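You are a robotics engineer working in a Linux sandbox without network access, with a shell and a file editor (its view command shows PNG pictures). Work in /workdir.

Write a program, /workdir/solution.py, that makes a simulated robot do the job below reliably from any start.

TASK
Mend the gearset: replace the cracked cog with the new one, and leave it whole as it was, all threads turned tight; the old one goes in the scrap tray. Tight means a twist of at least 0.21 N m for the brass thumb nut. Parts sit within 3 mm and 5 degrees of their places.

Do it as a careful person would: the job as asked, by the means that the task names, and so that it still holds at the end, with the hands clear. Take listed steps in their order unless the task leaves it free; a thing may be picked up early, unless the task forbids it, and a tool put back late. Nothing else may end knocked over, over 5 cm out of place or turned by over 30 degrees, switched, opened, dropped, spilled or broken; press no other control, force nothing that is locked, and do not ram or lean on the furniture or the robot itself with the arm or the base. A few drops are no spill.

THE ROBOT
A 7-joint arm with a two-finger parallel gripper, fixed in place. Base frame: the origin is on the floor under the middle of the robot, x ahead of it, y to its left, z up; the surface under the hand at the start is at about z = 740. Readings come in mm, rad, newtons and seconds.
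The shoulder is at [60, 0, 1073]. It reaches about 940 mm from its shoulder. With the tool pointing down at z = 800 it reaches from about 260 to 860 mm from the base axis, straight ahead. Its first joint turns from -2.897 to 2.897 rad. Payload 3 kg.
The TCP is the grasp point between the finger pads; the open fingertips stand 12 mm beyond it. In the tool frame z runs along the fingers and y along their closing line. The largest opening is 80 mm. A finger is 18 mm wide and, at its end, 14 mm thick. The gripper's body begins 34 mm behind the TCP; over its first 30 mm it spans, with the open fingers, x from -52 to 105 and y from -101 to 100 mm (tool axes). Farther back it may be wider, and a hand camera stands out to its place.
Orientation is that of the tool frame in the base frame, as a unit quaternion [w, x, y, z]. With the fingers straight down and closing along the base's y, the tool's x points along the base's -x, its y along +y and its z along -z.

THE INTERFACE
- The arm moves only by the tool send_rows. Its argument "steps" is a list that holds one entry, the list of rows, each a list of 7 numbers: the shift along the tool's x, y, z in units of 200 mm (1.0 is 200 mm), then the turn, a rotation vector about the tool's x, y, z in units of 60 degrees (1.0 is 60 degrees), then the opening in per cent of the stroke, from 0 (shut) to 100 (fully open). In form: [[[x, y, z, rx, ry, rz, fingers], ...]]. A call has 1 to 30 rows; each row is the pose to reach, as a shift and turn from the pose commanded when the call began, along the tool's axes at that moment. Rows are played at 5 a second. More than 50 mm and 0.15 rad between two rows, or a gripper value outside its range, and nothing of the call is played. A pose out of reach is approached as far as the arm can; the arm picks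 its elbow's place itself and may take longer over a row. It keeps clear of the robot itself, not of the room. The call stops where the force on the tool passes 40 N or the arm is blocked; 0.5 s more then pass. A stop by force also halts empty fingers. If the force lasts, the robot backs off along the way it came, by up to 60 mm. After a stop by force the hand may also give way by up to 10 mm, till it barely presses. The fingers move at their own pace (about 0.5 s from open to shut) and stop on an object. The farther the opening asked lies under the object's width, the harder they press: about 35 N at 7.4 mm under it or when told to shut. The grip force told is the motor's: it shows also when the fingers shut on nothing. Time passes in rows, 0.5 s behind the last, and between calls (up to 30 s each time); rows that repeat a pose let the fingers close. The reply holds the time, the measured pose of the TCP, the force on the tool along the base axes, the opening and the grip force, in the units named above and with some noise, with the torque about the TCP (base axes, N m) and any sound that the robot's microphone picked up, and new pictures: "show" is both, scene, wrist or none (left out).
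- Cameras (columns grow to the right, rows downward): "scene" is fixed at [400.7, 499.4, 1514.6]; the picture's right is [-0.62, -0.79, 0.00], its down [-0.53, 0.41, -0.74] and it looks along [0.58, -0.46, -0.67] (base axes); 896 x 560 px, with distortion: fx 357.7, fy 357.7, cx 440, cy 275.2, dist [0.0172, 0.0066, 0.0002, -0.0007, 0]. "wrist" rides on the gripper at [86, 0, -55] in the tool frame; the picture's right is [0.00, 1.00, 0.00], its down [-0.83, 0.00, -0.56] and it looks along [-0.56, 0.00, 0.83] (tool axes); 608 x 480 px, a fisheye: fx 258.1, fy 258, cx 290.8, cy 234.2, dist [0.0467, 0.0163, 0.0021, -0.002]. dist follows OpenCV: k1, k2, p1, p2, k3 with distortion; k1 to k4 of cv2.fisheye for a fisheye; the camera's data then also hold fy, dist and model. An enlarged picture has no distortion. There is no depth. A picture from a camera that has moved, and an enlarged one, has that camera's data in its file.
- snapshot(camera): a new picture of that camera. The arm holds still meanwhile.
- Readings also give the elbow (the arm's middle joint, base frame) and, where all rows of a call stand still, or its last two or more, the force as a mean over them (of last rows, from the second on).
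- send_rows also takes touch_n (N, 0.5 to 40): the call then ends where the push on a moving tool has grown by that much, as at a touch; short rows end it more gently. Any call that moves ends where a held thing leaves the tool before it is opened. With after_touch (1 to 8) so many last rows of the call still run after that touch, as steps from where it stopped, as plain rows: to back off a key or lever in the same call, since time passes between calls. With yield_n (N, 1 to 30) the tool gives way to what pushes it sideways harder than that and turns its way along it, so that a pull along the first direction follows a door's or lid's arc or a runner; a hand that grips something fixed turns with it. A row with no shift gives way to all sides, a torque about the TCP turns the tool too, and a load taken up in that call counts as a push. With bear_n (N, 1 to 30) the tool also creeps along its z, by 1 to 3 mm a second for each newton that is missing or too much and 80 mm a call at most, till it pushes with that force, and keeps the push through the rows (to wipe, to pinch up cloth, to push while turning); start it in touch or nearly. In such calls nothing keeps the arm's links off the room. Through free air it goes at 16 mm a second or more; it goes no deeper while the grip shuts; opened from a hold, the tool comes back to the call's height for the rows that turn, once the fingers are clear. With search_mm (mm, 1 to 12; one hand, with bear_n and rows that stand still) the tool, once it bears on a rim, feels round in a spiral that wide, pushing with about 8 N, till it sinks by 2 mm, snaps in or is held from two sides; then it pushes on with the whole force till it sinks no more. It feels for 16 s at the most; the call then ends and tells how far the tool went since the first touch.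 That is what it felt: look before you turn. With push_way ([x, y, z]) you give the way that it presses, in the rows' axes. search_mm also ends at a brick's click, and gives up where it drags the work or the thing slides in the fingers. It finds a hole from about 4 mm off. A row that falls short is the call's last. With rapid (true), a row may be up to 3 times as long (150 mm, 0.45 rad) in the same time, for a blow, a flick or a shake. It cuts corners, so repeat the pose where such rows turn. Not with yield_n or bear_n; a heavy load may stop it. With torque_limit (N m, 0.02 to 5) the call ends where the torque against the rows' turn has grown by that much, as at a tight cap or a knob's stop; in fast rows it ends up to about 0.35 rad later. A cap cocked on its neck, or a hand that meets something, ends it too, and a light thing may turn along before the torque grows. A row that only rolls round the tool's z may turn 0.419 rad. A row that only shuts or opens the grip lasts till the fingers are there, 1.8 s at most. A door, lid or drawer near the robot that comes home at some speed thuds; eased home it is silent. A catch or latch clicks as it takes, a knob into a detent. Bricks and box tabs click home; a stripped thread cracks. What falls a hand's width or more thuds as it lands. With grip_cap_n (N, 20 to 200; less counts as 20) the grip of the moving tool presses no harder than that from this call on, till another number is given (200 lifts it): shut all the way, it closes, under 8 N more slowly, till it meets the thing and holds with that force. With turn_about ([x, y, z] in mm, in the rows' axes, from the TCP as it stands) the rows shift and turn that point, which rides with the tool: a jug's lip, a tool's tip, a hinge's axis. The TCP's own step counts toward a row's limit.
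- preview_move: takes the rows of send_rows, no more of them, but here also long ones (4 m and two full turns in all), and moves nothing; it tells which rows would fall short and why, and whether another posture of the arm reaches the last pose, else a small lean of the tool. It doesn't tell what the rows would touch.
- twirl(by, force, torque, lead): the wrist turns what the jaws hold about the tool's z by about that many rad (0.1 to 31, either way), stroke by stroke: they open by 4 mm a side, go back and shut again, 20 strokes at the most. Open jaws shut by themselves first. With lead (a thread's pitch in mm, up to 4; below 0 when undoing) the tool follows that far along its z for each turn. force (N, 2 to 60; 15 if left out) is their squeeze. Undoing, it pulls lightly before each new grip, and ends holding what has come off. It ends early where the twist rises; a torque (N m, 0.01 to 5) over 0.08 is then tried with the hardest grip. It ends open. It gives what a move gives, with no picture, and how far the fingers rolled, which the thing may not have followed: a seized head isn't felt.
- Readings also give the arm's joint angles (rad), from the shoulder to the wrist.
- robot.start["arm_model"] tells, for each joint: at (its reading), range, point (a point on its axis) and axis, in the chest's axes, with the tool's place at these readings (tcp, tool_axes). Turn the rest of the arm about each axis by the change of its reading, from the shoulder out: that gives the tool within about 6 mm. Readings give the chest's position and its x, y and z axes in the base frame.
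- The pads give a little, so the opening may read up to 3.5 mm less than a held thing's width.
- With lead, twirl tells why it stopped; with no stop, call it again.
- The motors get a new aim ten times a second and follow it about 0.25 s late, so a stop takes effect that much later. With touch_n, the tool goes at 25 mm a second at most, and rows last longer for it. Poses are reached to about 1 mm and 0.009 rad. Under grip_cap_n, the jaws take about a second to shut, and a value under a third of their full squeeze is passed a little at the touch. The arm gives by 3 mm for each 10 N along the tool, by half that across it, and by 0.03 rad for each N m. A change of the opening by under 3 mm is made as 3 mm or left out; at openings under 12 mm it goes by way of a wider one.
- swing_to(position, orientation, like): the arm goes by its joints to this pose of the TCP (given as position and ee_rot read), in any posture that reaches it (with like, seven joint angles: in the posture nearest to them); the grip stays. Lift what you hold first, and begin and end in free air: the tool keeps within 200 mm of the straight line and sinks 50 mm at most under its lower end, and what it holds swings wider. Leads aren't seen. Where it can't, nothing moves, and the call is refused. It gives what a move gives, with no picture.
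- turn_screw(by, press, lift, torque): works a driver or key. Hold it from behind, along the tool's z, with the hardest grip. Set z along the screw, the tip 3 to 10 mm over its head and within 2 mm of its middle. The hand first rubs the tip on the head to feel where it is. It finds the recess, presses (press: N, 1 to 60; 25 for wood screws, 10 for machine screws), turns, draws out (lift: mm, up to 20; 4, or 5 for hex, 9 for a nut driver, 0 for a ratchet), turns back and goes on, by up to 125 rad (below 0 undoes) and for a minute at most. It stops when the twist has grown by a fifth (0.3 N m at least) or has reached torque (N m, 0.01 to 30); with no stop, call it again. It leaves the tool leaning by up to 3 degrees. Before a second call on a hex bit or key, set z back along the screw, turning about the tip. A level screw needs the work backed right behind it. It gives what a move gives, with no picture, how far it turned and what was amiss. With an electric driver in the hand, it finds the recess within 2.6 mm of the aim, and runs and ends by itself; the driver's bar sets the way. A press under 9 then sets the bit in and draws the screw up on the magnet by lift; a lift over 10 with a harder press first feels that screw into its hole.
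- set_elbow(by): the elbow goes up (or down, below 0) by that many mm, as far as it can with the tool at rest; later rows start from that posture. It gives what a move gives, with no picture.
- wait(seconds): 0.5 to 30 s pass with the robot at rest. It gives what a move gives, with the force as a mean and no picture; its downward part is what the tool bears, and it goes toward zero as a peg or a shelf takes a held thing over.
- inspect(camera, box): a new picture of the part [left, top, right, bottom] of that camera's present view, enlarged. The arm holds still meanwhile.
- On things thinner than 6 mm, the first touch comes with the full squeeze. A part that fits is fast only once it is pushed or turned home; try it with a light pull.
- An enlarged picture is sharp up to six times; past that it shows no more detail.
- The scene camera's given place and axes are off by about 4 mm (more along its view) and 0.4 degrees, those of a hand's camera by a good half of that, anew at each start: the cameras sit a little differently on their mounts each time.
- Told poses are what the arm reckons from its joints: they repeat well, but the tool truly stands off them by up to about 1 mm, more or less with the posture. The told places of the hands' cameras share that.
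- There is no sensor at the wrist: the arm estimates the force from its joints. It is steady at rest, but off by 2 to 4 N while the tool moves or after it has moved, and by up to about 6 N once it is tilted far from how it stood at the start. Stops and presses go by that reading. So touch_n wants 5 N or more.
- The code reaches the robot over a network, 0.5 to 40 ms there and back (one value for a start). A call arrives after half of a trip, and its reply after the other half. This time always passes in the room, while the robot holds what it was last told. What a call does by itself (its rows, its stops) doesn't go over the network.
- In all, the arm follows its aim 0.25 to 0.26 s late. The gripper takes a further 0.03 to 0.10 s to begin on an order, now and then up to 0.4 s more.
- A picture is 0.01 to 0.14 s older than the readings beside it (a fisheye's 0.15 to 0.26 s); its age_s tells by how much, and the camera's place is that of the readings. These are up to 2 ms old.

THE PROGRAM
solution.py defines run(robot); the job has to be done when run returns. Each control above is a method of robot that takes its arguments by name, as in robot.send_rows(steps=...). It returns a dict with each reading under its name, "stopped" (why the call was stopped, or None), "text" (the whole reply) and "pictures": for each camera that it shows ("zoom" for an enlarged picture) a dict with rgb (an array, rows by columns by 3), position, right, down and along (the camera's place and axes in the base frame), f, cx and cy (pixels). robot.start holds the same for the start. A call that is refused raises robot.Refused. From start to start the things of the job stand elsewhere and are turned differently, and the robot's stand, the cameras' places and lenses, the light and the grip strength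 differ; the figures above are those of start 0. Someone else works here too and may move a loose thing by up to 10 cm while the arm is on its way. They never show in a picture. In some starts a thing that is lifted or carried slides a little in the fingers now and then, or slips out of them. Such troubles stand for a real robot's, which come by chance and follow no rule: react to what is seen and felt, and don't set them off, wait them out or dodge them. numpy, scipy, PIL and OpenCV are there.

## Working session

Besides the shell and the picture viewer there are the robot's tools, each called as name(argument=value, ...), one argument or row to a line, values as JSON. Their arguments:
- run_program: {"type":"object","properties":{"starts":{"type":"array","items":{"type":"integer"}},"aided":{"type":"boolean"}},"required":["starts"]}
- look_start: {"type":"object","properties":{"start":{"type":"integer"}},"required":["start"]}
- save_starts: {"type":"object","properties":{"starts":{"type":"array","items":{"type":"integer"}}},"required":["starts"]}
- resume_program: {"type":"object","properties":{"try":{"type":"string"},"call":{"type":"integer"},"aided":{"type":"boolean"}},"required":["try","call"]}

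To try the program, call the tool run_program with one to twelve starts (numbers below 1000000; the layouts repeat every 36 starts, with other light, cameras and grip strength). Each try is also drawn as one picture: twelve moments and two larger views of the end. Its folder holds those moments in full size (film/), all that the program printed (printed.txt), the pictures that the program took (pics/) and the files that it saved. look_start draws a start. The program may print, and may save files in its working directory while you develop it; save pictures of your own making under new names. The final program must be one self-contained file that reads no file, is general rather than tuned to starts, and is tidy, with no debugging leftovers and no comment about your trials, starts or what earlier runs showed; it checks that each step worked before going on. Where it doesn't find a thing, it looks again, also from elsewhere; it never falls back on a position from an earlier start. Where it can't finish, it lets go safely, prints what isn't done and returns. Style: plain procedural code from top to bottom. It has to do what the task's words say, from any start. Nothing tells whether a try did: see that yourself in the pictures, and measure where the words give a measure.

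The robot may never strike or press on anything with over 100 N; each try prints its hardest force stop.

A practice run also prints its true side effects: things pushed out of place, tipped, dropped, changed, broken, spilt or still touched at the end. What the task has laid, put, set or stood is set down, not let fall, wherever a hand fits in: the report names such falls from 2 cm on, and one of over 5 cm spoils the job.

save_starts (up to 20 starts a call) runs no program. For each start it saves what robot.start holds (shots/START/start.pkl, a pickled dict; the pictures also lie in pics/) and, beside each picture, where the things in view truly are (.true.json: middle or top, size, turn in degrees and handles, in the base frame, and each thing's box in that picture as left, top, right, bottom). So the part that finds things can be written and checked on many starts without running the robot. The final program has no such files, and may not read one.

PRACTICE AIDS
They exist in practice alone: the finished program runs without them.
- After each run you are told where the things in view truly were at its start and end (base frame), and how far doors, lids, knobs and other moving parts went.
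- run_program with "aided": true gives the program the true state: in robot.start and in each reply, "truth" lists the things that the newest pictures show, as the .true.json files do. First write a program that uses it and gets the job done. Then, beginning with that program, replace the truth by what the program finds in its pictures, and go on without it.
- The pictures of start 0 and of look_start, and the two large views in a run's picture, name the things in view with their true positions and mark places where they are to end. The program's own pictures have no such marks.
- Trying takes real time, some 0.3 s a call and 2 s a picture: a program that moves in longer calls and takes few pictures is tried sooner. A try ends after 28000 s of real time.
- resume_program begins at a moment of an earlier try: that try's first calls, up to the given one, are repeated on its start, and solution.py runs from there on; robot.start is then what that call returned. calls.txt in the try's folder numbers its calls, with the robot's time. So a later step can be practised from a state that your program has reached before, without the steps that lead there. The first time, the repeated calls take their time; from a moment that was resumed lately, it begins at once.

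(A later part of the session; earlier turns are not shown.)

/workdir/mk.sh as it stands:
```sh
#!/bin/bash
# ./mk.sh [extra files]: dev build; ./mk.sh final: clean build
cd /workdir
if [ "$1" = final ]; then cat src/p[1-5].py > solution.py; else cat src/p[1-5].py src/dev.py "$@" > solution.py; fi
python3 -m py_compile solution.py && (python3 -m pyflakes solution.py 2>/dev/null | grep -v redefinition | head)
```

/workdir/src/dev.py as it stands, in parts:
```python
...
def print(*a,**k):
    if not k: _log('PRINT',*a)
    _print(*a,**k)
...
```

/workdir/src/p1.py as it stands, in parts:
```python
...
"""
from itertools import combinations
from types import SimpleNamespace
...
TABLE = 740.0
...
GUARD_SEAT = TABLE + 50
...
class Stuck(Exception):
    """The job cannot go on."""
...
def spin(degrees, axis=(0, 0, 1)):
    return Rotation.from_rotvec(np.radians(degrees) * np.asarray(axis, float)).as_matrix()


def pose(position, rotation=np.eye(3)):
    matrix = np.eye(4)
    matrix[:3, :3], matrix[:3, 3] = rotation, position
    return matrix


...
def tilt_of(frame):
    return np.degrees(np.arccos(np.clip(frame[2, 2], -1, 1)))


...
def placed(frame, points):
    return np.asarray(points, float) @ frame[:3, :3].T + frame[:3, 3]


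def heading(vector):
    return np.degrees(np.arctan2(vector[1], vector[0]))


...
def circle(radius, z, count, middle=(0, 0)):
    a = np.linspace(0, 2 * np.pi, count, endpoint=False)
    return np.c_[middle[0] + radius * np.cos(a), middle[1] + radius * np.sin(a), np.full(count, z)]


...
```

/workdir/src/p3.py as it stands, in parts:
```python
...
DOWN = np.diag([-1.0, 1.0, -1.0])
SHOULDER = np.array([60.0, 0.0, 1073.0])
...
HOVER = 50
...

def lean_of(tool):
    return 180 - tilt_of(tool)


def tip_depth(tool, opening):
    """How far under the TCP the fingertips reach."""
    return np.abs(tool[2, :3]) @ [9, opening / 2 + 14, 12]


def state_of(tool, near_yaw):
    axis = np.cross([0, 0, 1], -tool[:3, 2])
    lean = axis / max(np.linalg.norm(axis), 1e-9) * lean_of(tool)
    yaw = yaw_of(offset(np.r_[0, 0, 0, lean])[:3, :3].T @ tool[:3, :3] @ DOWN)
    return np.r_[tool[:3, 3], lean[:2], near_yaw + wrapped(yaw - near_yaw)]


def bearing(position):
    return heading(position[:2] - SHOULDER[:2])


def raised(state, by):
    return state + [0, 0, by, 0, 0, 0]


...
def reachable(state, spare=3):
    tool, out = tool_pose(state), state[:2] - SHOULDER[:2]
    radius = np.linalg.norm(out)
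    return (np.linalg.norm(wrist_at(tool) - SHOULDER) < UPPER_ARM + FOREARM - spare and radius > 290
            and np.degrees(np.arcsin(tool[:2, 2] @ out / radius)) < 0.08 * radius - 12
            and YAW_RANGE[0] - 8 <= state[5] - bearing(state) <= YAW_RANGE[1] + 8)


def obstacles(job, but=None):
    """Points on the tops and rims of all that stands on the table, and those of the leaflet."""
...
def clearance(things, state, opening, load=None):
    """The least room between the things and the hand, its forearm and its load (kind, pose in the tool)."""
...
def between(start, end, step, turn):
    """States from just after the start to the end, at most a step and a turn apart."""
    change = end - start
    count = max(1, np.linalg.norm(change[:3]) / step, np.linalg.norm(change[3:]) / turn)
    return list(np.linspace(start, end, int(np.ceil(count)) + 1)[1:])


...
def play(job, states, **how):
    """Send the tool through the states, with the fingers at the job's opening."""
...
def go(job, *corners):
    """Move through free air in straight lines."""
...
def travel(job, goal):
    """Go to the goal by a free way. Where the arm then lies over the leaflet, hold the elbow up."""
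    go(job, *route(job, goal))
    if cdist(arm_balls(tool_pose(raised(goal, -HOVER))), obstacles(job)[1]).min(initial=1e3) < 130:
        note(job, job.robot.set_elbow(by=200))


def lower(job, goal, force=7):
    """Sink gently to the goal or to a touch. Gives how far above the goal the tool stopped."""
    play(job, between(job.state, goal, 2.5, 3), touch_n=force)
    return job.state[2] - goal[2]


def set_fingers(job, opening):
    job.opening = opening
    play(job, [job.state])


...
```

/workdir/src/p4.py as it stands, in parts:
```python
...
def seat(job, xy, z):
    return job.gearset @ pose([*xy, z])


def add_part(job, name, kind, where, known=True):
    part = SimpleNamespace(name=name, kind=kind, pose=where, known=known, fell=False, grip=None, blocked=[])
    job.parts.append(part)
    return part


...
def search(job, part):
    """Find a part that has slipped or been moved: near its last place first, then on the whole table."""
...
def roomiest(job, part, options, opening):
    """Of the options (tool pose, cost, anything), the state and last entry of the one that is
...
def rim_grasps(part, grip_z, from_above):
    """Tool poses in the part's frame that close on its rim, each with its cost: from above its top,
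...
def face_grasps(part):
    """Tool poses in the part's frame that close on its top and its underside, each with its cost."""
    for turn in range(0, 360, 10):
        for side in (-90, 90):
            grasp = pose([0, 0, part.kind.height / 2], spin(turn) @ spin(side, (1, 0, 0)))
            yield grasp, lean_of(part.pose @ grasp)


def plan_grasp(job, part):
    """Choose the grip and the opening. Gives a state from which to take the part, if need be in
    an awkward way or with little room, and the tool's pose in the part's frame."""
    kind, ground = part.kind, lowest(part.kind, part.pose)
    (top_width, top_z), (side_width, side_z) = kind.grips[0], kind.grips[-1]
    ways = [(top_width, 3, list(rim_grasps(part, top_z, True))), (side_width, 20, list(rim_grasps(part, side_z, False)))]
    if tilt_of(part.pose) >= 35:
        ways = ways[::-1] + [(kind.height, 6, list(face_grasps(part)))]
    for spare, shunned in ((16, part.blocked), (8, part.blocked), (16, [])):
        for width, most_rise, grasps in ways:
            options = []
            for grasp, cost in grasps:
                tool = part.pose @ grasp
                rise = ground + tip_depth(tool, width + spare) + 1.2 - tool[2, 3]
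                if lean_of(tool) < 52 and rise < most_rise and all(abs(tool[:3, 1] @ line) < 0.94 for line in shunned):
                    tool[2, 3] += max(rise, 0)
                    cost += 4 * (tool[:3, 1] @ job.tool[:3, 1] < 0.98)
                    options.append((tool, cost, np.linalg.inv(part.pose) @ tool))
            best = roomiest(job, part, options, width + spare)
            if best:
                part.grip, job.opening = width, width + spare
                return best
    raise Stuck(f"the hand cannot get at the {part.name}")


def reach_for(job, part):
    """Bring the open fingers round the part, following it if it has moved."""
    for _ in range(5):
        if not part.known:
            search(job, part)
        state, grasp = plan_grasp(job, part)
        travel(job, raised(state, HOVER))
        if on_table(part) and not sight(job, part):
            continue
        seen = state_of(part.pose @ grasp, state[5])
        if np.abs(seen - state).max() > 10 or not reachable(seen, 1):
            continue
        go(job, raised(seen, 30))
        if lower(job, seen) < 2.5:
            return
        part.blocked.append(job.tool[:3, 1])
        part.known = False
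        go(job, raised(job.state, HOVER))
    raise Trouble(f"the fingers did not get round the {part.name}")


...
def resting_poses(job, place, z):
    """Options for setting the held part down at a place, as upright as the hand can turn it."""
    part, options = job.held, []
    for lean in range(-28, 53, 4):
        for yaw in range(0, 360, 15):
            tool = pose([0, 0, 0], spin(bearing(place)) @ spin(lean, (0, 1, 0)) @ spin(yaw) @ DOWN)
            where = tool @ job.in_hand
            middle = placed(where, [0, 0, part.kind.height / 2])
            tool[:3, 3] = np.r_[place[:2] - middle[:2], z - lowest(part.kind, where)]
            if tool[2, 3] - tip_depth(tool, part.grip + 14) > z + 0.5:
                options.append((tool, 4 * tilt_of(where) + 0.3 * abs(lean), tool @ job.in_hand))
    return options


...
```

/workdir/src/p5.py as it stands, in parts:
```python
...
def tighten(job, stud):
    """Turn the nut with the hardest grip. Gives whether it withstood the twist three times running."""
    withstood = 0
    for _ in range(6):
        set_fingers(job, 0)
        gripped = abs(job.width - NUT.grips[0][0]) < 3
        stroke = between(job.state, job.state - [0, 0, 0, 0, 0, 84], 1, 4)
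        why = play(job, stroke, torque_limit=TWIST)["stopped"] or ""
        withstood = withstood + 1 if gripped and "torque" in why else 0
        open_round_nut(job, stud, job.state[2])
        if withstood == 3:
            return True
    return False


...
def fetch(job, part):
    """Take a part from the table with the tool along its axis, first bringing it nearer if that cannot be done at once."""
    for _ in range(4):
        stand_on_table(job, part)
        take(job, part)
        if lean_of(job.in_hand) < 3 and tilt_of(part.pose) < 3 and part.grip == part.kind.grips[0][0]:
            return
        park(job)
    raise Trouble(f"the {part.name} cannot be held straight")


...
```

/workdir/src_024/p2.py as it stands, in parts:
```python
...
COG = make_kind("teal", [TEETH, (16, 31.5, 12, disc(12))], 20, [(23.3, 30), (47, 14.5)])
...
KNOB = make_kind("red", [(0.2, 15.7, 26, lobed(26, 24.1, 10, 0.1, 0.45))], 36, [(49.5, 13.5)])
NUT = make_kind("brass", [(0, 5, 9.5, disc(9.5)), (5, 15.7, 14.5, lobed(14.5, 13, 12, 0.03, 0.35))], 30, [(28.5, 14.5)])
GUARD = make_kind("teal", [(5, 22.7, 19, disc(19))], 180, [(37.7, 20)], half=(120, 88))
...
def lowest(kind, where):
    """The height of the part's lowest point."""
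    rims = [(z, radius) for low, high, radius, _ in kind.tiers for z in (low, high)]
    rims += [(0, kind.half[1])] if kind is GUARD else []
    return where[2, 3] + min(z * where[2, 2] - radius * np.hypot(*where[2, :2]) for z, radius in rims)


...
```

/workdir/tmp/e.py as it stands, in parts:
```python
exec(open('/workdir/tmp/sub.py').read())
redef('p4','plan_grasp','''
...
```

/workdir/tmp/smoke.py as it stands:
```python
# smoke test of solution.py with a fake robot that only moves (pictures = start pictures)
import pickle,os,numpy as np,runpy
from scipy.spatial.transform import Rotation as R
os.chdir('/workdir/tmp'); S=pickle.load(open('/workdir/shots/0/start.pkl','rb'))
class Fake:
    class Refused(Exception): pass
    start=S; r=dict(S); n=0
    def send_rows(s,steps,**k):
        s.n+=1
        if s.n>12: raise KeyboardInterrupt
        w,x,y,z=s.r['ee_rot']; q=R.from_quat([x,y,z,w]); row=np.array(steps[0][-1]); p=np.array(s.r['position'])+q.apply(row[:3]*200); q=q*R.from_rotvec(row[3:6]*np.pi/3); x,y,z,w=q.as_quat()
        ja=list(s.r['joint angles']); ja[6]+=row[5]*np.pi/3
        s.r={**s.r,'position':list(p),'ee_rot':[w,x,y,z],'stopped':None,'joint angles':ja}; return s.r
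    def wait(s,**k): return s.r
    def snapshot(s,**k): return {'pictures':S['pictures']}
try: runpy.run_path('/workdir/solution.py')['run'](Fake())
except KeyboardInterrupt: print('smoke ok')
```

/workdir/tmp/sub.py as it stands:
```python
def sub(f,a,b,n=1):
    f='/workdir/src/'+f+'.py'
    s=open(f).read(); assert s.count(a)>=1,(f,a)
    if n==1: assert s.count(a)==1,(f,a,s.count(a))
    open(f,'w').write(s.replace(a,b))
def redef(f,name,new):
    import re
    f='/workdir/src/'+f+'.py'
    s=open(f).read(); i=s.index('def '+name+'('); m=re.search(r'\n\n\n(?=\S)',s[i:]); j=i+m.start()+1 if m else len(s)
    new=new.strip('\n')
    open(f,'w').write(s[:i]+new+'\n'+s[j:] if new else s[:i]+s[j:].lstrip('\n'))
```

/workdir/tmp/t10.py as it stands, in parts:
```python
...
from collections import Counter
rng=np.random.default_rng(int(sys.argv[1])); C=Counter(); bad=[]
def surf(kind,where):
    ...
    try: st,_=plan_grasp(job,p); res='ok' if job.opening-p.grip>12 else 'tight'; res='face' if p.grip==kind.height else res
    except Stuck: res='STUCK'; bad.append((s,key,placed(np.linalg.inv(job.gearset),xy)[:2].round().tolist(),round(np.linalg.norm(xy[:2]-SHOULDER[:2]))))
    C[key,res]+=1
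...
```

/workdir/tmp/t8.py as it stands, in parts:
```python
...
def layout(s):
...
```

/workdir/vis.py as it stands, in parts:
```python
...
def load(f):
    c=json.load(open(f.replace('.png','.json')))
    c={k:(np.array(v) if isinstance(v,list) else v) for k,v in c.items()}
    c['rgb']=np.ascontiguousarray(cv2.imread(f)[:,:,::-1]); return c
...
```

```bash
cd /workdir && cat > tmp/t11.py <<'EOF'
# collect stuck cases to a pickle, or re-evaluate them
import sys,pickle
mode=sys.argv[3]
src=open('/workdir/tmp/t10.py').read()
if mode=='make':
    src=src.replace("except Stuck: res='STUCK';","except Stuck: res='STUCK'; keep.append((s,key,w,guard));").replace("C=Counter();","C=Counter(); keep=[];")
    exec(src); pickle.dump((keep,sum(C.values())),open(f'/workdir/tmp/stuck{sys.argv[1]}.pkl','wb'))
EOF
cat > tmp/t12.py <<'EOF'
exec(open('/workdir/tmp/t8.py').read().split("if __name__")[0])
import pickle
def cases(n):
    keep,total=pickle.load(open(f'/workdir/tmp/stuck{n}.pkl','rb'))
    for s,key,w,guard in keep:
        job=layout(s); [job.parts.remove(n) for n in job.nuts]
        if job.leaflet is None: job.leaflet=job.gearset@pose([0,135,0])
        if guard: add_part(job,'guard',GUARD,seat(job,(0,0),GUARD_SEAT))
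        else: job.parts.remove(job.cogs[0])
        p=add_part(job,'x',{'nut':NUT,'cog':COG,'knob':KNOB}[key[0]],w)
        yield s,key,job,p,total
def where(job,p):
    c=placed(p.pose,[0,0,p.kind.height/2]); G=np.linalg.inv(job.gearset)
    return placed(G,c)[:2].round().tolist(),'axis',round(heading((G@p.pose)[:2,2])),'r',round(np.linalg.norm(c[:2]-SHOULDER[:2])),'leaf',placed(np.linalg.inv(job.leaflet),c)[:2].round().tolist()
if __name__=='__main__':
    n=0
    for s,key,job,p,total in cases(sys.argv[1]):
        try: plan_grasp(job,p)
        except Stuck:
            n+=1; lf=job.leaflet; w=where(job,p); job.leaflet=None
            try: plan_grasp(job,p); why='leaflet'
            except Stuck: why=''
            print(s,key,*w,why)
    print(n,'of',total)
EOF
(python3 tmp/t11.py 1 150 make >/dev/null & python3 tmp/t11.py 2 150 make > /dev/null; wait); (python3 tmp/t12.py 1 > tmp/mc1.txt & python3 tmp/t12.py 2 > tmp/mc2.txt; wait; cat tmp/mc1.txt)
```

```text
34 ('nut', 180, 740) [-161.0, 48.0] axis 102 r 865 leaf [-161.0, -87.0] 
26 ('cog', 90, 770) [66.0, -10.0] axis -54 r 705 leaf [66.0, -145.0] 
33 ('knob', 0, 740) [-159.0, 62.0] axis 0 r 686 leaf [-159.0, -73.0] leaflet
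7 ('cog', 90, 754) [-76.0, 88.0] axis 77 r 733 leaf [-76.0, -47.0] leaflet
10 ('cog', 90, 740) [-152.0, 67.0] axis -32 r 878 leaf [-152.0, -68.0] 
16 ('knob', 90, 754) [-96.0, -59.0] axis -170 r 797 leaf [-110.0, -190.0] 
29 ('cog', 90, 740) [126.0, -105.0] axis 175 r 471 leaf [126.0, -240.0] 
33 ('knob', 90, 740) [-93.0, -116.0] axis -76 r 496 leaf [-93.0, -251.0] 
31 ('knob', 0, 754) [112.0, 84.0] axis 0 r 830 leaf [112.0, -51.0] leaflet
26 ('cog', 180, 754) [92.0, 36.0] axis 58 r 744 leaf [92.0, -99.0] 
26 ('nut', 90, 754) [-107.0, 67.0] axis -135 r 834 leaf [-107.0, -68.0] 
34 ('nut', 180, 754) [-89.0, 60.0] axis -29 r 850 leaf [-89.0, -75.0] 
10 ('cog', 90, 740) [-54.0, -130.0] axis -6 r 659 leaf [-54.0, -265.0] 
1 ('nut', 90, 754) [82.0, 74.0] axis 91 r 701 leaf [82.0, -61.0] 
27 ('knob', 90, 740) [-166.0, 20.0] axis 102 r 845 leaf [-166.0, -115.0] 
8 ('cog', 90, 740) [147.0, 15.0] axis -134 r 607 leaf [170.0, -143.0] 
2 ('nut', 90, 754) [91.0, -68.0] axis 91 r 577 leaf [91.0, -203.0] 
6 ('cog', 180, 740) [-82.0, -110.0] axis -125 r 545 leaf [-82.0, -245.0] 
25 ('nut', 90, 740) [120.0, -122.0] axis 53 r 504 leaf [120.0, -257.0] 
34 ('cog', 90, 770) [-77.0, 31.0] axis -43 r 818 leaf [-77.0, -104.0] 
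10 ('cog', 90, 754) [82.0, 92.0] axis -51 r 841 leaf [82.0, -43.0] 
26 ('nut', 0, 740) [-155.0, 79.0] axis 0 r 866 leaf [-155.0, -56.0] 
18 ('nut', 90, 754) [-89.0, -46.0] axis 166 r 668 leaf [-89.0, -181.0] 
32 ('knob', 90, 744) [223.0, -82.0] axis -96 r 548 leaf [223.0, -217.0] 
13 ('nut', 180, 740) [-151.0, 90.0] axis 136 r 728 leaf [-151.0, -45.0] leaflet
28 ('cog', 180, 754) [44.0, -23.0] axis -170 r 698 leaf [44.0, -158.0] 
19 ('nut', 90, 754) [-85.0, -61.0] axis 31 r 717 leaf [-85.0, -196.0] 
20 ('knob', 90, 754) [-94.0, 69.0] axis 91 r 728 leaf [-94.0, -66.0] leaflet
1 ('cog', 180, 740) [-154.0, 91.0] axis 116 r 776 leaf [-154.0, -44.0] leaflet
1 ('nut', 90, 740) [-108.0, -114.0] axis 38 r 570 leaf [-108.0, -249.0] 
27 ('cog', 90, 740) [161.0, 62.0] axis 2 r 765 leaf [161.0, -73.0] leaflet
4 ('knob', 90, 754) [100.0, 57.0] axis 175 r 634 leaf [100.0, -78.0] 
9 ('nut', 0, 740) [-154.0, 10.0] axis 0 r 830 leaf [-154.0, -125.0] 
12 ('knob', 90, 740) [-33.0, -118.0] axis -130 r 615 leaf [-33.0, -253.0] 
16 ('nut', 180, 740) [-8.0, -129.0] axis -97 r 830 leaf [-23.0, -261.0] 
32 ('nut', 90, 740) [192.0, 8.0] axis 137 r 635 leaf [192.0, -127.0] 
26 ('cog', 180, 754) [90.0, 42.0] axis -121 r 750 leaf [90.0, -93.0] 
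21 ('nut', 90, 740) [-93.0, -115.0] axis -43 r 630 leaf [-93.0, -250.0] 
8 ('nut', 90, 740) [54.0, -118.0] axis 132 r 747 leaf [73.0, -272.0] 
26 ('knob', 90, 754) [-61.0, 92.0] axis -87 r 840 leaf [-61.0, -43.0] 
15 ('nut', 90, 740) [-102.0, -115.0] axis 37 r 617 leaf [-102.0, -250.0] 
24 ('knob', 0, 754) [-89.0, 85.0] axis 0 r 809 leaf [-89.0, -50.0] 
26 ('nut', 180, 740) [-144.0, 55.0] axis 131 r 839 leaf [-144.0, -80.0] 
33 ('knob', 90, 740) [-131.0, 109.0] axis 140 r 721 leaf [-131.0, -26.0] leaflet
14 ('knob', 90, 754) [110.0, 71.0] axis -101 r 764 leaf [110.0, -64.0] leaflet
16 ('knob', 90, 740) [-138.0, -110.0] axis -51 r 860 leaf [-153.0, -240.0] 
35 ('cog', 90, 770) [-16.0, 42.0] axis 52 r 700 leaf [-16.0, -93.0] 
3 ('nut', 90, 754) [-66.0, 85.0] axis -137 r 740 leaf [-66.0, -50.0] leaflet
18 ('nut', 90, 740) [164.0, 212.0] axis -151 r 841 leaf [164.0, 77.0] 
23 ('knob', 90, 740) [-160.0, 107.0] axis -43 r 793 leaf [-160.0, -28.0] leaflet
9 ('nut', 180, 754) [63.0, 98.0] axis -7 r 821 leaf [63.0, -37.0] leaflet
31 ('nut', 90, 740) [-141.0, 89.0] axis 159 r 895 leaf [-141.0, -46.0] 
9 ('cog', 180, 754) [-109.0, 37.0] axis -42 r 830 leaf [-109.0, -98.0] 
23 ('cog', 180, 754) [-92.0, -38.0] axis -41 r 634 leaf [-92.0, -173.0] 
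23 ('nut', 90, 754) [-114.0, 61.0] axis -1 r 730 leaf [-114.0, -74.0] 
32 ('knob', 90, 740) [-148.0, 88.0] axis 150 r 771 leaf [-148.0, -47.0] leaflet
25 ('nut', 90, 740) [-146.0, 72.0] axis -116 r 755 leaf [-146.0, -63.0] 
9 ('knob', 90, 754) [82.0, 84.0] axis -157 r 803 leaf [82.0, -51.0] 
23 ('cog', 90, 754) [91.0, 70.0] axis 86 r 663 leaf [91.0, -65.0] leaflet
16 ('cog', 180, 740) [-36.0, -109.0] axis 115 r 820 leaf [-51.0, -241.0] 
18 ('nut', 90, 740) [142.0, 91.0] axis 162 r 723 leaf [142.0, -44.0] 
10 ('cog', 90, 754) [-122.0, 84.0] axis 154 r 883 leaf [-122.0, -51.0] 
11 ('knob', 0, 740) [-157.0, 71.0] axis 0 r 780 leaf [-157.0, -64.0] leaflet
27 ('cog', 180, 740) [-145.0, 37.0] axis -154 r 848 leaf [-145.0, -98.0] 
19 ('nut', 90, 740) [-84.0, -120.0] axis 115 r 661 leaf [-84.0, -255.0] 
18 ('knob', 0, 744) [311.0, 128.0] axis 0 r 756 leaf [311.0, -7.0] 
66 of 598
```

```bash
cd /workdir && python3 tmp/t8.py 2>&1 | grep -c STUCK; ./mk.sh tmp/x4.py && python3 tmp/smoke.py; cat tmp/sl.sh tmp/lg.sh; grep -c "left the fingers" runs/02[34]_*/printed.txt | tr '\n' ' '
```

```text
0
smoke ok
#!/bin/bash
# sl.sh RUN: for each retry, the line before and the resulting examine + calls till next hold
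python3 - "$@" <<'PY'
import sys,re
for d in sys.argv[1:]:
    L=open(f'/workdir/runs/{d}/log.txt').read().split('\n')
    cl=lambda l:re.sub(r' +',' ',re.sub(r'dev\[[^]]*\]|arm-?\d+/\d+|F \[[^]]*\]|Mz[-\d.]+|; the comm.*','',l))[:150]
    for i,l in enumerate(L):
        if l.startswith('PRINT Again') or l.startswith('PRINT Stop'):
            print(d,cl(L[i-1])); print('   ',l[6:])
            for j in range(i+1,len(L)):
                if 'reach_for>travel' in L[j] or L[j].startswith('PRINT'):
                    print('   ',cl(L[j-1])); print('   ',cl(L[j])[:60]); break
PY
#!/bin/bash
# lg.sh run from to : compact log (runs of fit lines collapsed to the last 3)
sed -n "$2,$3p" /workdir/runs/$1/log.txt | grep -v "snapshot$" | sed 's/F \[[^]]*\] Mz[-0-9.]*//; s/  */ /g' | awk '/^ fit/{b[n++]=$0;next}{for(i=(n>3?n-3:0);i<n;i++)print b[i];n=0;print}END{for(i=(n>3?n-3:0);i<n;i++)print b[i]}' | cut -c1-${4:-170}
runs/023_start10/printed.txt:0 runs/023_start16/printed.txt:1 runs/023_start17/printed.txt:0 runs/023_start28/printed.txt:1 runs/023_start3/printed.txt:1 runs/023_start8/printed.txt:3 runs/024_start11/printed.txt:0 runs/024_start12/printed.txt:2 runs/024_start13/printed.txt:0 runs/024_start14/printed.txt:0 runs/024_start15/printed.txt:3 runs/024_start2/printed.txt:1 runs/024_start4/printed.txt:0 runs/024_start44/printed.txt:0 runs/024_start5/printed.txt:0 runs/024_start52/printed.txt:0 runs/024_start6/printed.txt:0 runs/024_start7/printed.txt:1 
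```

```bash
cd /workdir && cat > tmp/ed.py <<'EOF'
exec(open('/workdir/tmp/sub.py').read())
sub('p1','from itertools import combinations','from itertools import combinations, product')
sub('p3','''def lean_of(tool):''','''def leaning_tool(place, lean, yaw):
    """The tool's pose at a place, pointing outward by the lean, with a yaw counted from the arm's bearing."""
    return pose(place, spin(bearing(place)) @ spin(-lean, (0, 1, 0)) @ spin(yaw) @ DOWN)


def lean_of(tool):''')
redef('p4','plan_grasp','''
def plan_grasp(job, part):
    """Choose the grip and the opening. Gives a state from which to take the part, if need be in
    an awkward way or with little room, and the tool's pose in the part's frame. None if there is no way."""
    kind, ground = part.kind, lowest(part.kind, part.pose)
    (top_width, top_z), (side_width, side_z) = kind.grips[0], kind.grips[-1]
    ways = [(top_width, 3, list(rim_grasps(part, top_z, True))),
            (side_width, 20, list(rim_grasps(part, side_z, False)))]
    if tilt_of(part.pose) >= 35:
        ways = ways[::-1] + [(kind.height, 6, list(face_grasps(part)))]
    for (spare, tips), (width, most_rise, grasps) in product(((16, 1.2), (16, 8), (8, 1.2)), ways):
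        options = []
        for grasp, cost in grasps:
            tool = part.pose @ grasp
            rise = ground + tip_depth(tool, width + spare) + 1.2 - tool[2, 3]
            if lean_of(tool) < 52 and rise < most_rise and all(abs(tool[:3, 1] @ line) < 0.94 for line in part.blocked):
                tool[2, 3] += max(rise, 0) + tips - 1.2
                cost += 4 * (tool[:3, 1] @ job.tool[:3, 1] < 0.98)
                options.append((tool, cost, np.linalg.inv(part.pose) @ tool))
        best = roomiest(job, part, options, width + spare)
        if best:
            part.grip, job.opening = width, width + spare
            return best


def plan_shove(job, part):
    """The states at the start and end of a push with the shut fingertips that brings the part to more room."""
    kind, things = part.kind, obstacles(job, part)
    middle, ground = placed(part.pose, [0, 0, kind.height / 2]), lowest(kind, part.pose)
    walls = np.vstack(things)
    walls = walls[walls[:, 2] > ground + 3, :2]
    pushes = []
    for way in circle(1, 0, 24):
        track = middle[:2] + np.outer([0, 10, 20, 30, 40], way[:2])
        room = cdist(track, walls).min(1)
        if room.min() > min(room[0] - 1.5, kind.span):
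            pushes.append((max(0, np.linalg.norm(track[-1] - SHOULDER[:2]) - 760) - room[-1], way))
    for _, way in sorted(pushes, key=lambda push: push[0]):
        for lean, tips, yaw in product((0, 15, -15, 30, 45), (3, 10, 17, 24), (0, 180, 90, 270)):
            tool = leaning_tool(middle - (kind.span + 17) * way, lean, heading(way) - bearing(middle) + yaw)
            tool[2, 3] = ground + tips + tip_depth(tool, 0)
            start = state_of(tool, bearing(middle) + 45)
            states = [raised(start, HOVER), start] + between(start, start + np.r_[50 * way, 0, 0, 0], 17, 1)
            if tips < 2 * (middle[2] - ground) - 5 and all(reachable(s) and clearance(things, s, 0) > 1 for s in states):
                return start, states[-1]
    raise Stuck(f"the hand cannot get at the {part.name}")
''')
EOF
cp -r src src_026b; python3 tmp/ed.py; ./mk.sh; cat > tmp/t13.py <<'EOF'
exec(open('/workdir/tmp/t12.py').read().split("if __name__=='__main__':\n    n=0")[0])
from collections import Counter
C=Counter()
for s,key,job,p,total in cases(sys.argv[1]):
    w=where(job,p); t=time.time()
    for k in range(3):
        if plan_grasp(job,p): res=f'ok{k}'; break
        try: a,b=plan_shove(job,p)
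        except Stuck: res=f'STUCK{k}'; break
        d=(b-a)[:3]*0.8; p.pose=pose(d)@p.pose
        c=placed(np.linalg.inv(job.gearset),placed(p.pose,[0,0,p.kind.height/2]))
        if (np.abs(c[:2])>[127,97]).any(): p.pose[2,3]+=TABLE-lowest(p.kind,p.pose)
    else: res='loop'
    C[res]+=1
    if res[:2]!='ok': print(s,key,*w,res,round(time.time()-t))
print(C,total)
EOF
(python3 tmp/t13.py 1 > tmp/mc1.txt 2>&1 & python3 tmp/t13.py 2 > tmp/mc2.txt 2>&1; wait; cat tmp/mc1.txt; tail -1 tmp/mc2.txt)
```

```text
34 ('nut', 180, 740) [-161.0, 48.0] axis 102 r 865 leaf [-161.0, -87.0] STUCK0 2
10 ('cog', 90, 740) [-152.0, 67.0] axis -32 r 878 leaf [-152.0, -68.0] STUCK0 1
16 ('knob', 90, 754) [-96.0, -59.0] axis -170 r 797 leaf [-110.0, -190.0] STUCK0 1
34 ('nut', 180, 754) [-89.0, 60.0] axis -29 r 850 leaf [-89.0, -75.0] STUCK0 2
27 ('knob', 90, 740) [-166.0, 20.0] axis 102 r 845 leaf [-166.0, -115.0] STUCK1 2
18 ('nut', 90, 754) [-89.0, -46.0] axis 166 r 668 leaf [-89.0, -181.0] STUCK0 2
28 ('cog', 180, 754) [44.0, -23.0] axis -170 r 698 leaf [44.0, -158.0] STUCK0 3
1 ('cog', 180, 740) [-154.0, 91.0] axis 116 r 776 leaf [-154.0, -44.0] STUCK0 3
4 ('knob', 90, 754) [100.0, 57.0] axis 175 r 634 leaf [100.0, -78.0] STUCK0 2
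9 ('nut', 0, 740) [-154.0, 10.0] axis 0 r 830 leaf [-154.0, -125.0] STUCK0 4
26 ('knob', 90, 754) [-61.0, 92.0] axis -87 r 840 leaf [-61.0, -43.0] loop 1
24 ('knob', 0, 754) [-89.0, 85.0] axis 0 r 809 leaf [-89.0, -50.0] STUCK1 3
26 ('nut', 180, 740) [-144.0, 55.0] axis 131 r 839 leaf [-144.0, -80.0] STUCK0 2
16 ('knob', 90, 740) [-138.0, -110.0] axis -51 r 860 leaf [-153.0, -240.0] STUCK1 2
18 ('nut', 90, 740) [164.0, 212.0] axis -151 r 841 leaf [164.0, 77.0] STUCK0 0
23 ('knob', 90, 740) [-160.0, 107.0] axis -43 r 793 leaf [-160.0, -28.0] loop 3
31 ('nut', 90, 740) [-141.0, 89.0] axis 159 r 895 leaf [-141.0, -46.0] STUCK0 1
10 ('cog', 90, 754) [-122.0, 84.0] axis 154 r 883 leaf [-122.0, -51.0] STUCK0 1
11 ('knob', 0, 740) [-157.0, 71.0] axis 0 r 780 leaf [-157.0, -64.0] STUCK0 2
27 ('cog', 180, 740) [-145.0, 37.0] axis -154 r 848 leaf [-145.0, -98.0] STUCK0 2
Counter({'ok0': 26, 'ok1': 16, 'STUCK0': 15, 'ok2': 4, 'STUCK1': 3, 'loop': 2}) 598
Counter({'ok0': 28, 'ok1': 19, 'STUCK0': 14, 'STUCK1': 2, 'ok2': 2, 'loop': 1, 'STUCK2': 1}) 546
```

```bash
cd /workdir && cat > tmp/ed.py <<'EOF'
exec(open('/workdir/tmp/sub.py').read())
redef('p4','plan_grasp','''
def plan_grasp(job, part):
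    """Choose the grip and the opening: if need be a shallow or narrow one, and not along a line that was blocked.
    Gives the state from which to take the part and the tool's pose in the part's frame, or None."""
    kind, ground = part.kind, lowest(part.kind, part.pose)
    (top_width, top_z), (side_width, side_z) = kind.grips[0], kind.grips[-1]
    ways = [(top_width, 3, list(rim_grasps(part, top_z, True))),
            (side_width, 20, list(rim_grasps(part, side_z, False)))]
    if tilt_of(part.pose) >= 35:
        ways = ways[::-1] + [(kind.height, 6, list(face_grasps(part)))]
    manners = [(16, 0, part.blocked), (16, 6.5, part.blocked), (8, 0, part.blocked), (16, 0, part.blocked[2:])]
    for (spare, shallow, shunned), (width, most_rise, grasps) in product(manners, ways):
        options = []
        for grasp, cost in grasps:
            tool = part.pose @ grasp
            rise = ground + tip_depth(tool, width + spare) + 1.2 - tool[2, 3]
            if lean_of(tool) < 52 and rise < most_rise and all(abs(tool[:3, 1] @ line) < 0.94 for line in shunned):
                tool[2, 3] += max(rise, 0) + shallow
                cost += 4 * (tool[:3, 1] @ job.tool[:3, 1] < 0.98)
                options.append((tool, cost, np.linalg.inv(part.pose) @ tool))
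        best = roomiest(job, part, options, width + spare)
        if best:
            part.grip, job.opening = width, width + spare
            return best
''')
redef('p4','plan_shove','''
def plan_shove(job, part):
    """The first and last state of a push with the shut fingertips that brings the part to more room."""
    kind, things = part.kind, obstacles(job, part)
    middle, ground = placed(part.pose, [0, 0, kind.height / 2]), lowest(kind, part.pose)
    walls = np.vstack(things)
    walls = walls[walls[:, 2] > ground + 3, :2]
    pushes = []
    for way in circle(1, 0, 24):
        track = middle[:2] + np.outer([0, 10, 20, 30, 40], way[:2])
        room = cdist(track, walls).min(1)
        if room.min() > min(room[0] - 1.5, kind.span):
            pushes.append((max(0, np.linalg.norm(track[-1] - SHOULDER[:2]) - 760) - room[-1], way))
    heights = np.arange(3, min(25, 2 * (middle[2] - ground) - 5), 7)
    for _, way in sorted(pushes, key=lambda push: push[0]):
        for lean, height, yaw in product((0, 15, -15, 30, 45), heights, (0, 180, 90, 270)):
            tool = leaning_tool(middle - (kind.span + 17) * way, lean, heading(way) - bearing(middle) + yaw)
            tool[2, 3] = ground + height + tip_depth(tool, 0)
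            start = state_of(tool, bearing(middle) + 45)
            states = [raised(start, HOVER), start] + between(start, start + np.r_[50 * way, 0, 0, 0], 17, 1)
            if all(reachable(state) and clearance(things, state, 0) > 1 for state in states):
                return start, states[-1]
    raise Stuck(f"the hand cannot get at the {part.name}")


def shove(job, part):
    start, end = plan_shove(job, part)
    set_fingers(job, 0)
    travel(job, raised(start, HOVER))
    go(job, raised(start, 30))
    if lower(job, start) < 2.5:
        play(job, between(job.state, end, 2.5, 3), touch_n=10)
    part.known, part.blocked = False, []
    go(job, raised(job.state, HOVER))
''')
sub('p4','''    for _ in range(5):
        if not part.known:
            search(job, part)
        state, grasp = plan_grasp(job, part)
''','''    for _ in range(6):
        if not part.known:
            search(job, part)
        plan = plan_grasp(job, part)
        if plan is None:
            shove(job, part)
            continue
        state, grasp = plan
''')
sub('p4','''    for lean in range(-28, 53, 4):
        for yaw in range(0, 360, 15):
            tool = pose([0, 0, 0], spin(bearing(place)) @ spin(lean, (0, 1, 0)) @ spin(yaw) @ DOWN)
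            where = tool @ job.in_hand
            middle = placed(where, [0, 0, part.kind.height / 2])
            tool[:3, 3] = np.r_[place[:2] - middle[:2], z - lowest(part.kind, where)]
            if tool[2, 3] - tip_depth(tool, part.grip + 14) > z + 0.5:
                options.append((tool, 4 * tilt_of(where) + 0.3 * abs(lean), tool @ job.in_hand))
''','''    for lean, yaw in product(range(-52, 29, 4), range(0, 360, 15)):
        tool = leaning_tool(place, lean, yaw)
        where = tool @ job.in_hand
        middle = placed(where, [0, 0, part.kind.height / 2])
        tool[:3, 3] += np.r_[place[:2] - middle[:2], z - lowest(part.kind, where)]
        if tool[2, 3] - tip_depth(tool, part.grip + 14) > z + 0.5:
            options.append((tool, 4 * tilt_of(where) + 0.3 * abs(lean), tool @ job.in_hand))
''')
sub('p5','''        if lean_of(job.in_hand) < 3 and tilt_of(part.pose) < 3 and part.grip == part.kind.grips[0][0]:''',
'''        if lean_of(job.in_hand) < 3 and tilt_of(part.pose) < 3 and abs(job.in_hand[2, 3] - part.kind.grips[0][1]) < 4:''')
EOF
python3 tmp/ed.py; grep -n "leaning = " -B2 -A2 src/p4.py; ./mk.sh; python3 tmp/t6.py 2>&1 | tail -12 | cut -c1-200
```

```text
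359-        if tilt_of(part.pose) >= 35:
360-            level = tool_pose(level_state(spot, TABLE + 30, bearing(spot)))
361:            leaning = [state_of(turned(level, pitch, (0, 1, 0)), bearing(spot)) for pitch in (-26, 50)]
362-            if not all(reachable(raised(state, HOVER)) and clearance(things, state, 60) > 12 for state in leaning):
363-                continue
[('ring gear', [635.0, 95.0, 762.0]), ('sun gear', [635.0, 95.0, 792.0])]
Traceback (most recent call last):
  File "/workdir/tmp/t6.py", line 20, in <module>
    try: st,g=plan_grasp(job,p)
              ~~~~~~~~~~^^^^^^^
  File "/workdir/src/p4.py", line 232, in plan_grasp
    cost += 4 * (tool[:3, 1] @ job.tool[:3, 1] < 0.98)
                               ^^^^^^^^
AttributeError: 'types.SimpleNamespace' object has no attribute 'tool'
```

```bash
cd /workdir && sed -i 's/st,g=plan_grasp(job,p)/job.tool=tool_pose(job.state); st,g=plan_grasp(job,p)/' tmp/t6.py && python3 tmp/t6.py 2>&1 | tail -8 | cut -c1-200; ./mk.sh tmp/x4.py && python3 tmp/smoke.py
```

```text
  File "/workdir/src/p4.py", line 373, in resting_poses
    tool = leaning_tool(place, lean, yaw)
  File "/workdir/src/p3.py", line 30, in leaning_tool
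    return pose(place, spin(bearing(place)) @ spin(-lean, (0, 1, 0)) @ spin(yaw) @ DOWN)
  File "/workdir/src/p1.py", line 48, in pose
    matrix[:3, :3], matrix[:3, 3] = rotation, position
                    ~~~~~~^^^^^^^
ValueError: could not broadcast input array from shape (2,) into shape (3,)
smoke ok
```

```bash
cd /workdir && grep -n "resting_poses" src/*.py tmp/t6.py | cut -c1-220
```

```text
src/p4.py:369:def resting_poses(job, place, z):
src/p4.py:410:            set_down(job, hover_over(job, resting_poses(job, spot, TABLE), 35)[0], TABLE)
src/p5.py:185:                   for tool, cost, where in resting_poses(job, placed(tray.pose, [x, y, 0]), TABLE + 4)]
tmp/t6.py:23:        b=roomiest(job,p,resting_poses(job,SHOULDER[:2]+550*spin(45)[:2,0],TABLE),p.grip+14)
```

```bash
cd /workdir && sed -i 's/SHOULDER\[:2\]+550\*spin(45)\[:2,0\]/SHOULDER+550*spin(45)[:,0]/' tmp/t6.py && python3 tmp/t6.py 2>&1 | tail -8 | cut -c1-200
```

```text
NUT 180 r380: 26>102 26>102 26>102 26>102 | r450: 26>102 26>102 26>102 26>102 | r550: 26>102 26>102 26>102 26>102 | r650: 26>102 26>102 26>102 26>102 | r750: 26>102 26>102 26>102 26>102 | r800: 26>102
NUT 90 r380: 28>10 28>10 16>22 28>10 | r450: 28>10 28>10 20>18 28>10 | r550: 28>10 28>10 28>10 28>10 | r650: 28>10 28>10 28>10 28>10 | r750: 8>30 28>10 28>10 28>10 | r800: 8>46 10>86 28>10 10>86
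COG 90 r380: 32>6 32>6 16>22 32>6 | r450: 32>6 32>6 20>18 32>6 | r550: 32>6 32>6 28>10 32>6 | r650: 32>6 32>6 32>6 32>6 | r750: 8>30 32>6 32>6 32>6 | r800: 8>46 10>62 32>6 10>62
Traceback (most recent call last):
  File "/workdir/tmp/t6.py", line 20, in <module>
    try: job.tool=tool_pose(job.state); st,g=plan_grasp(job,p)
                                        ^^^^
TypeError: cannot unpack non-iterable NoneType object
```

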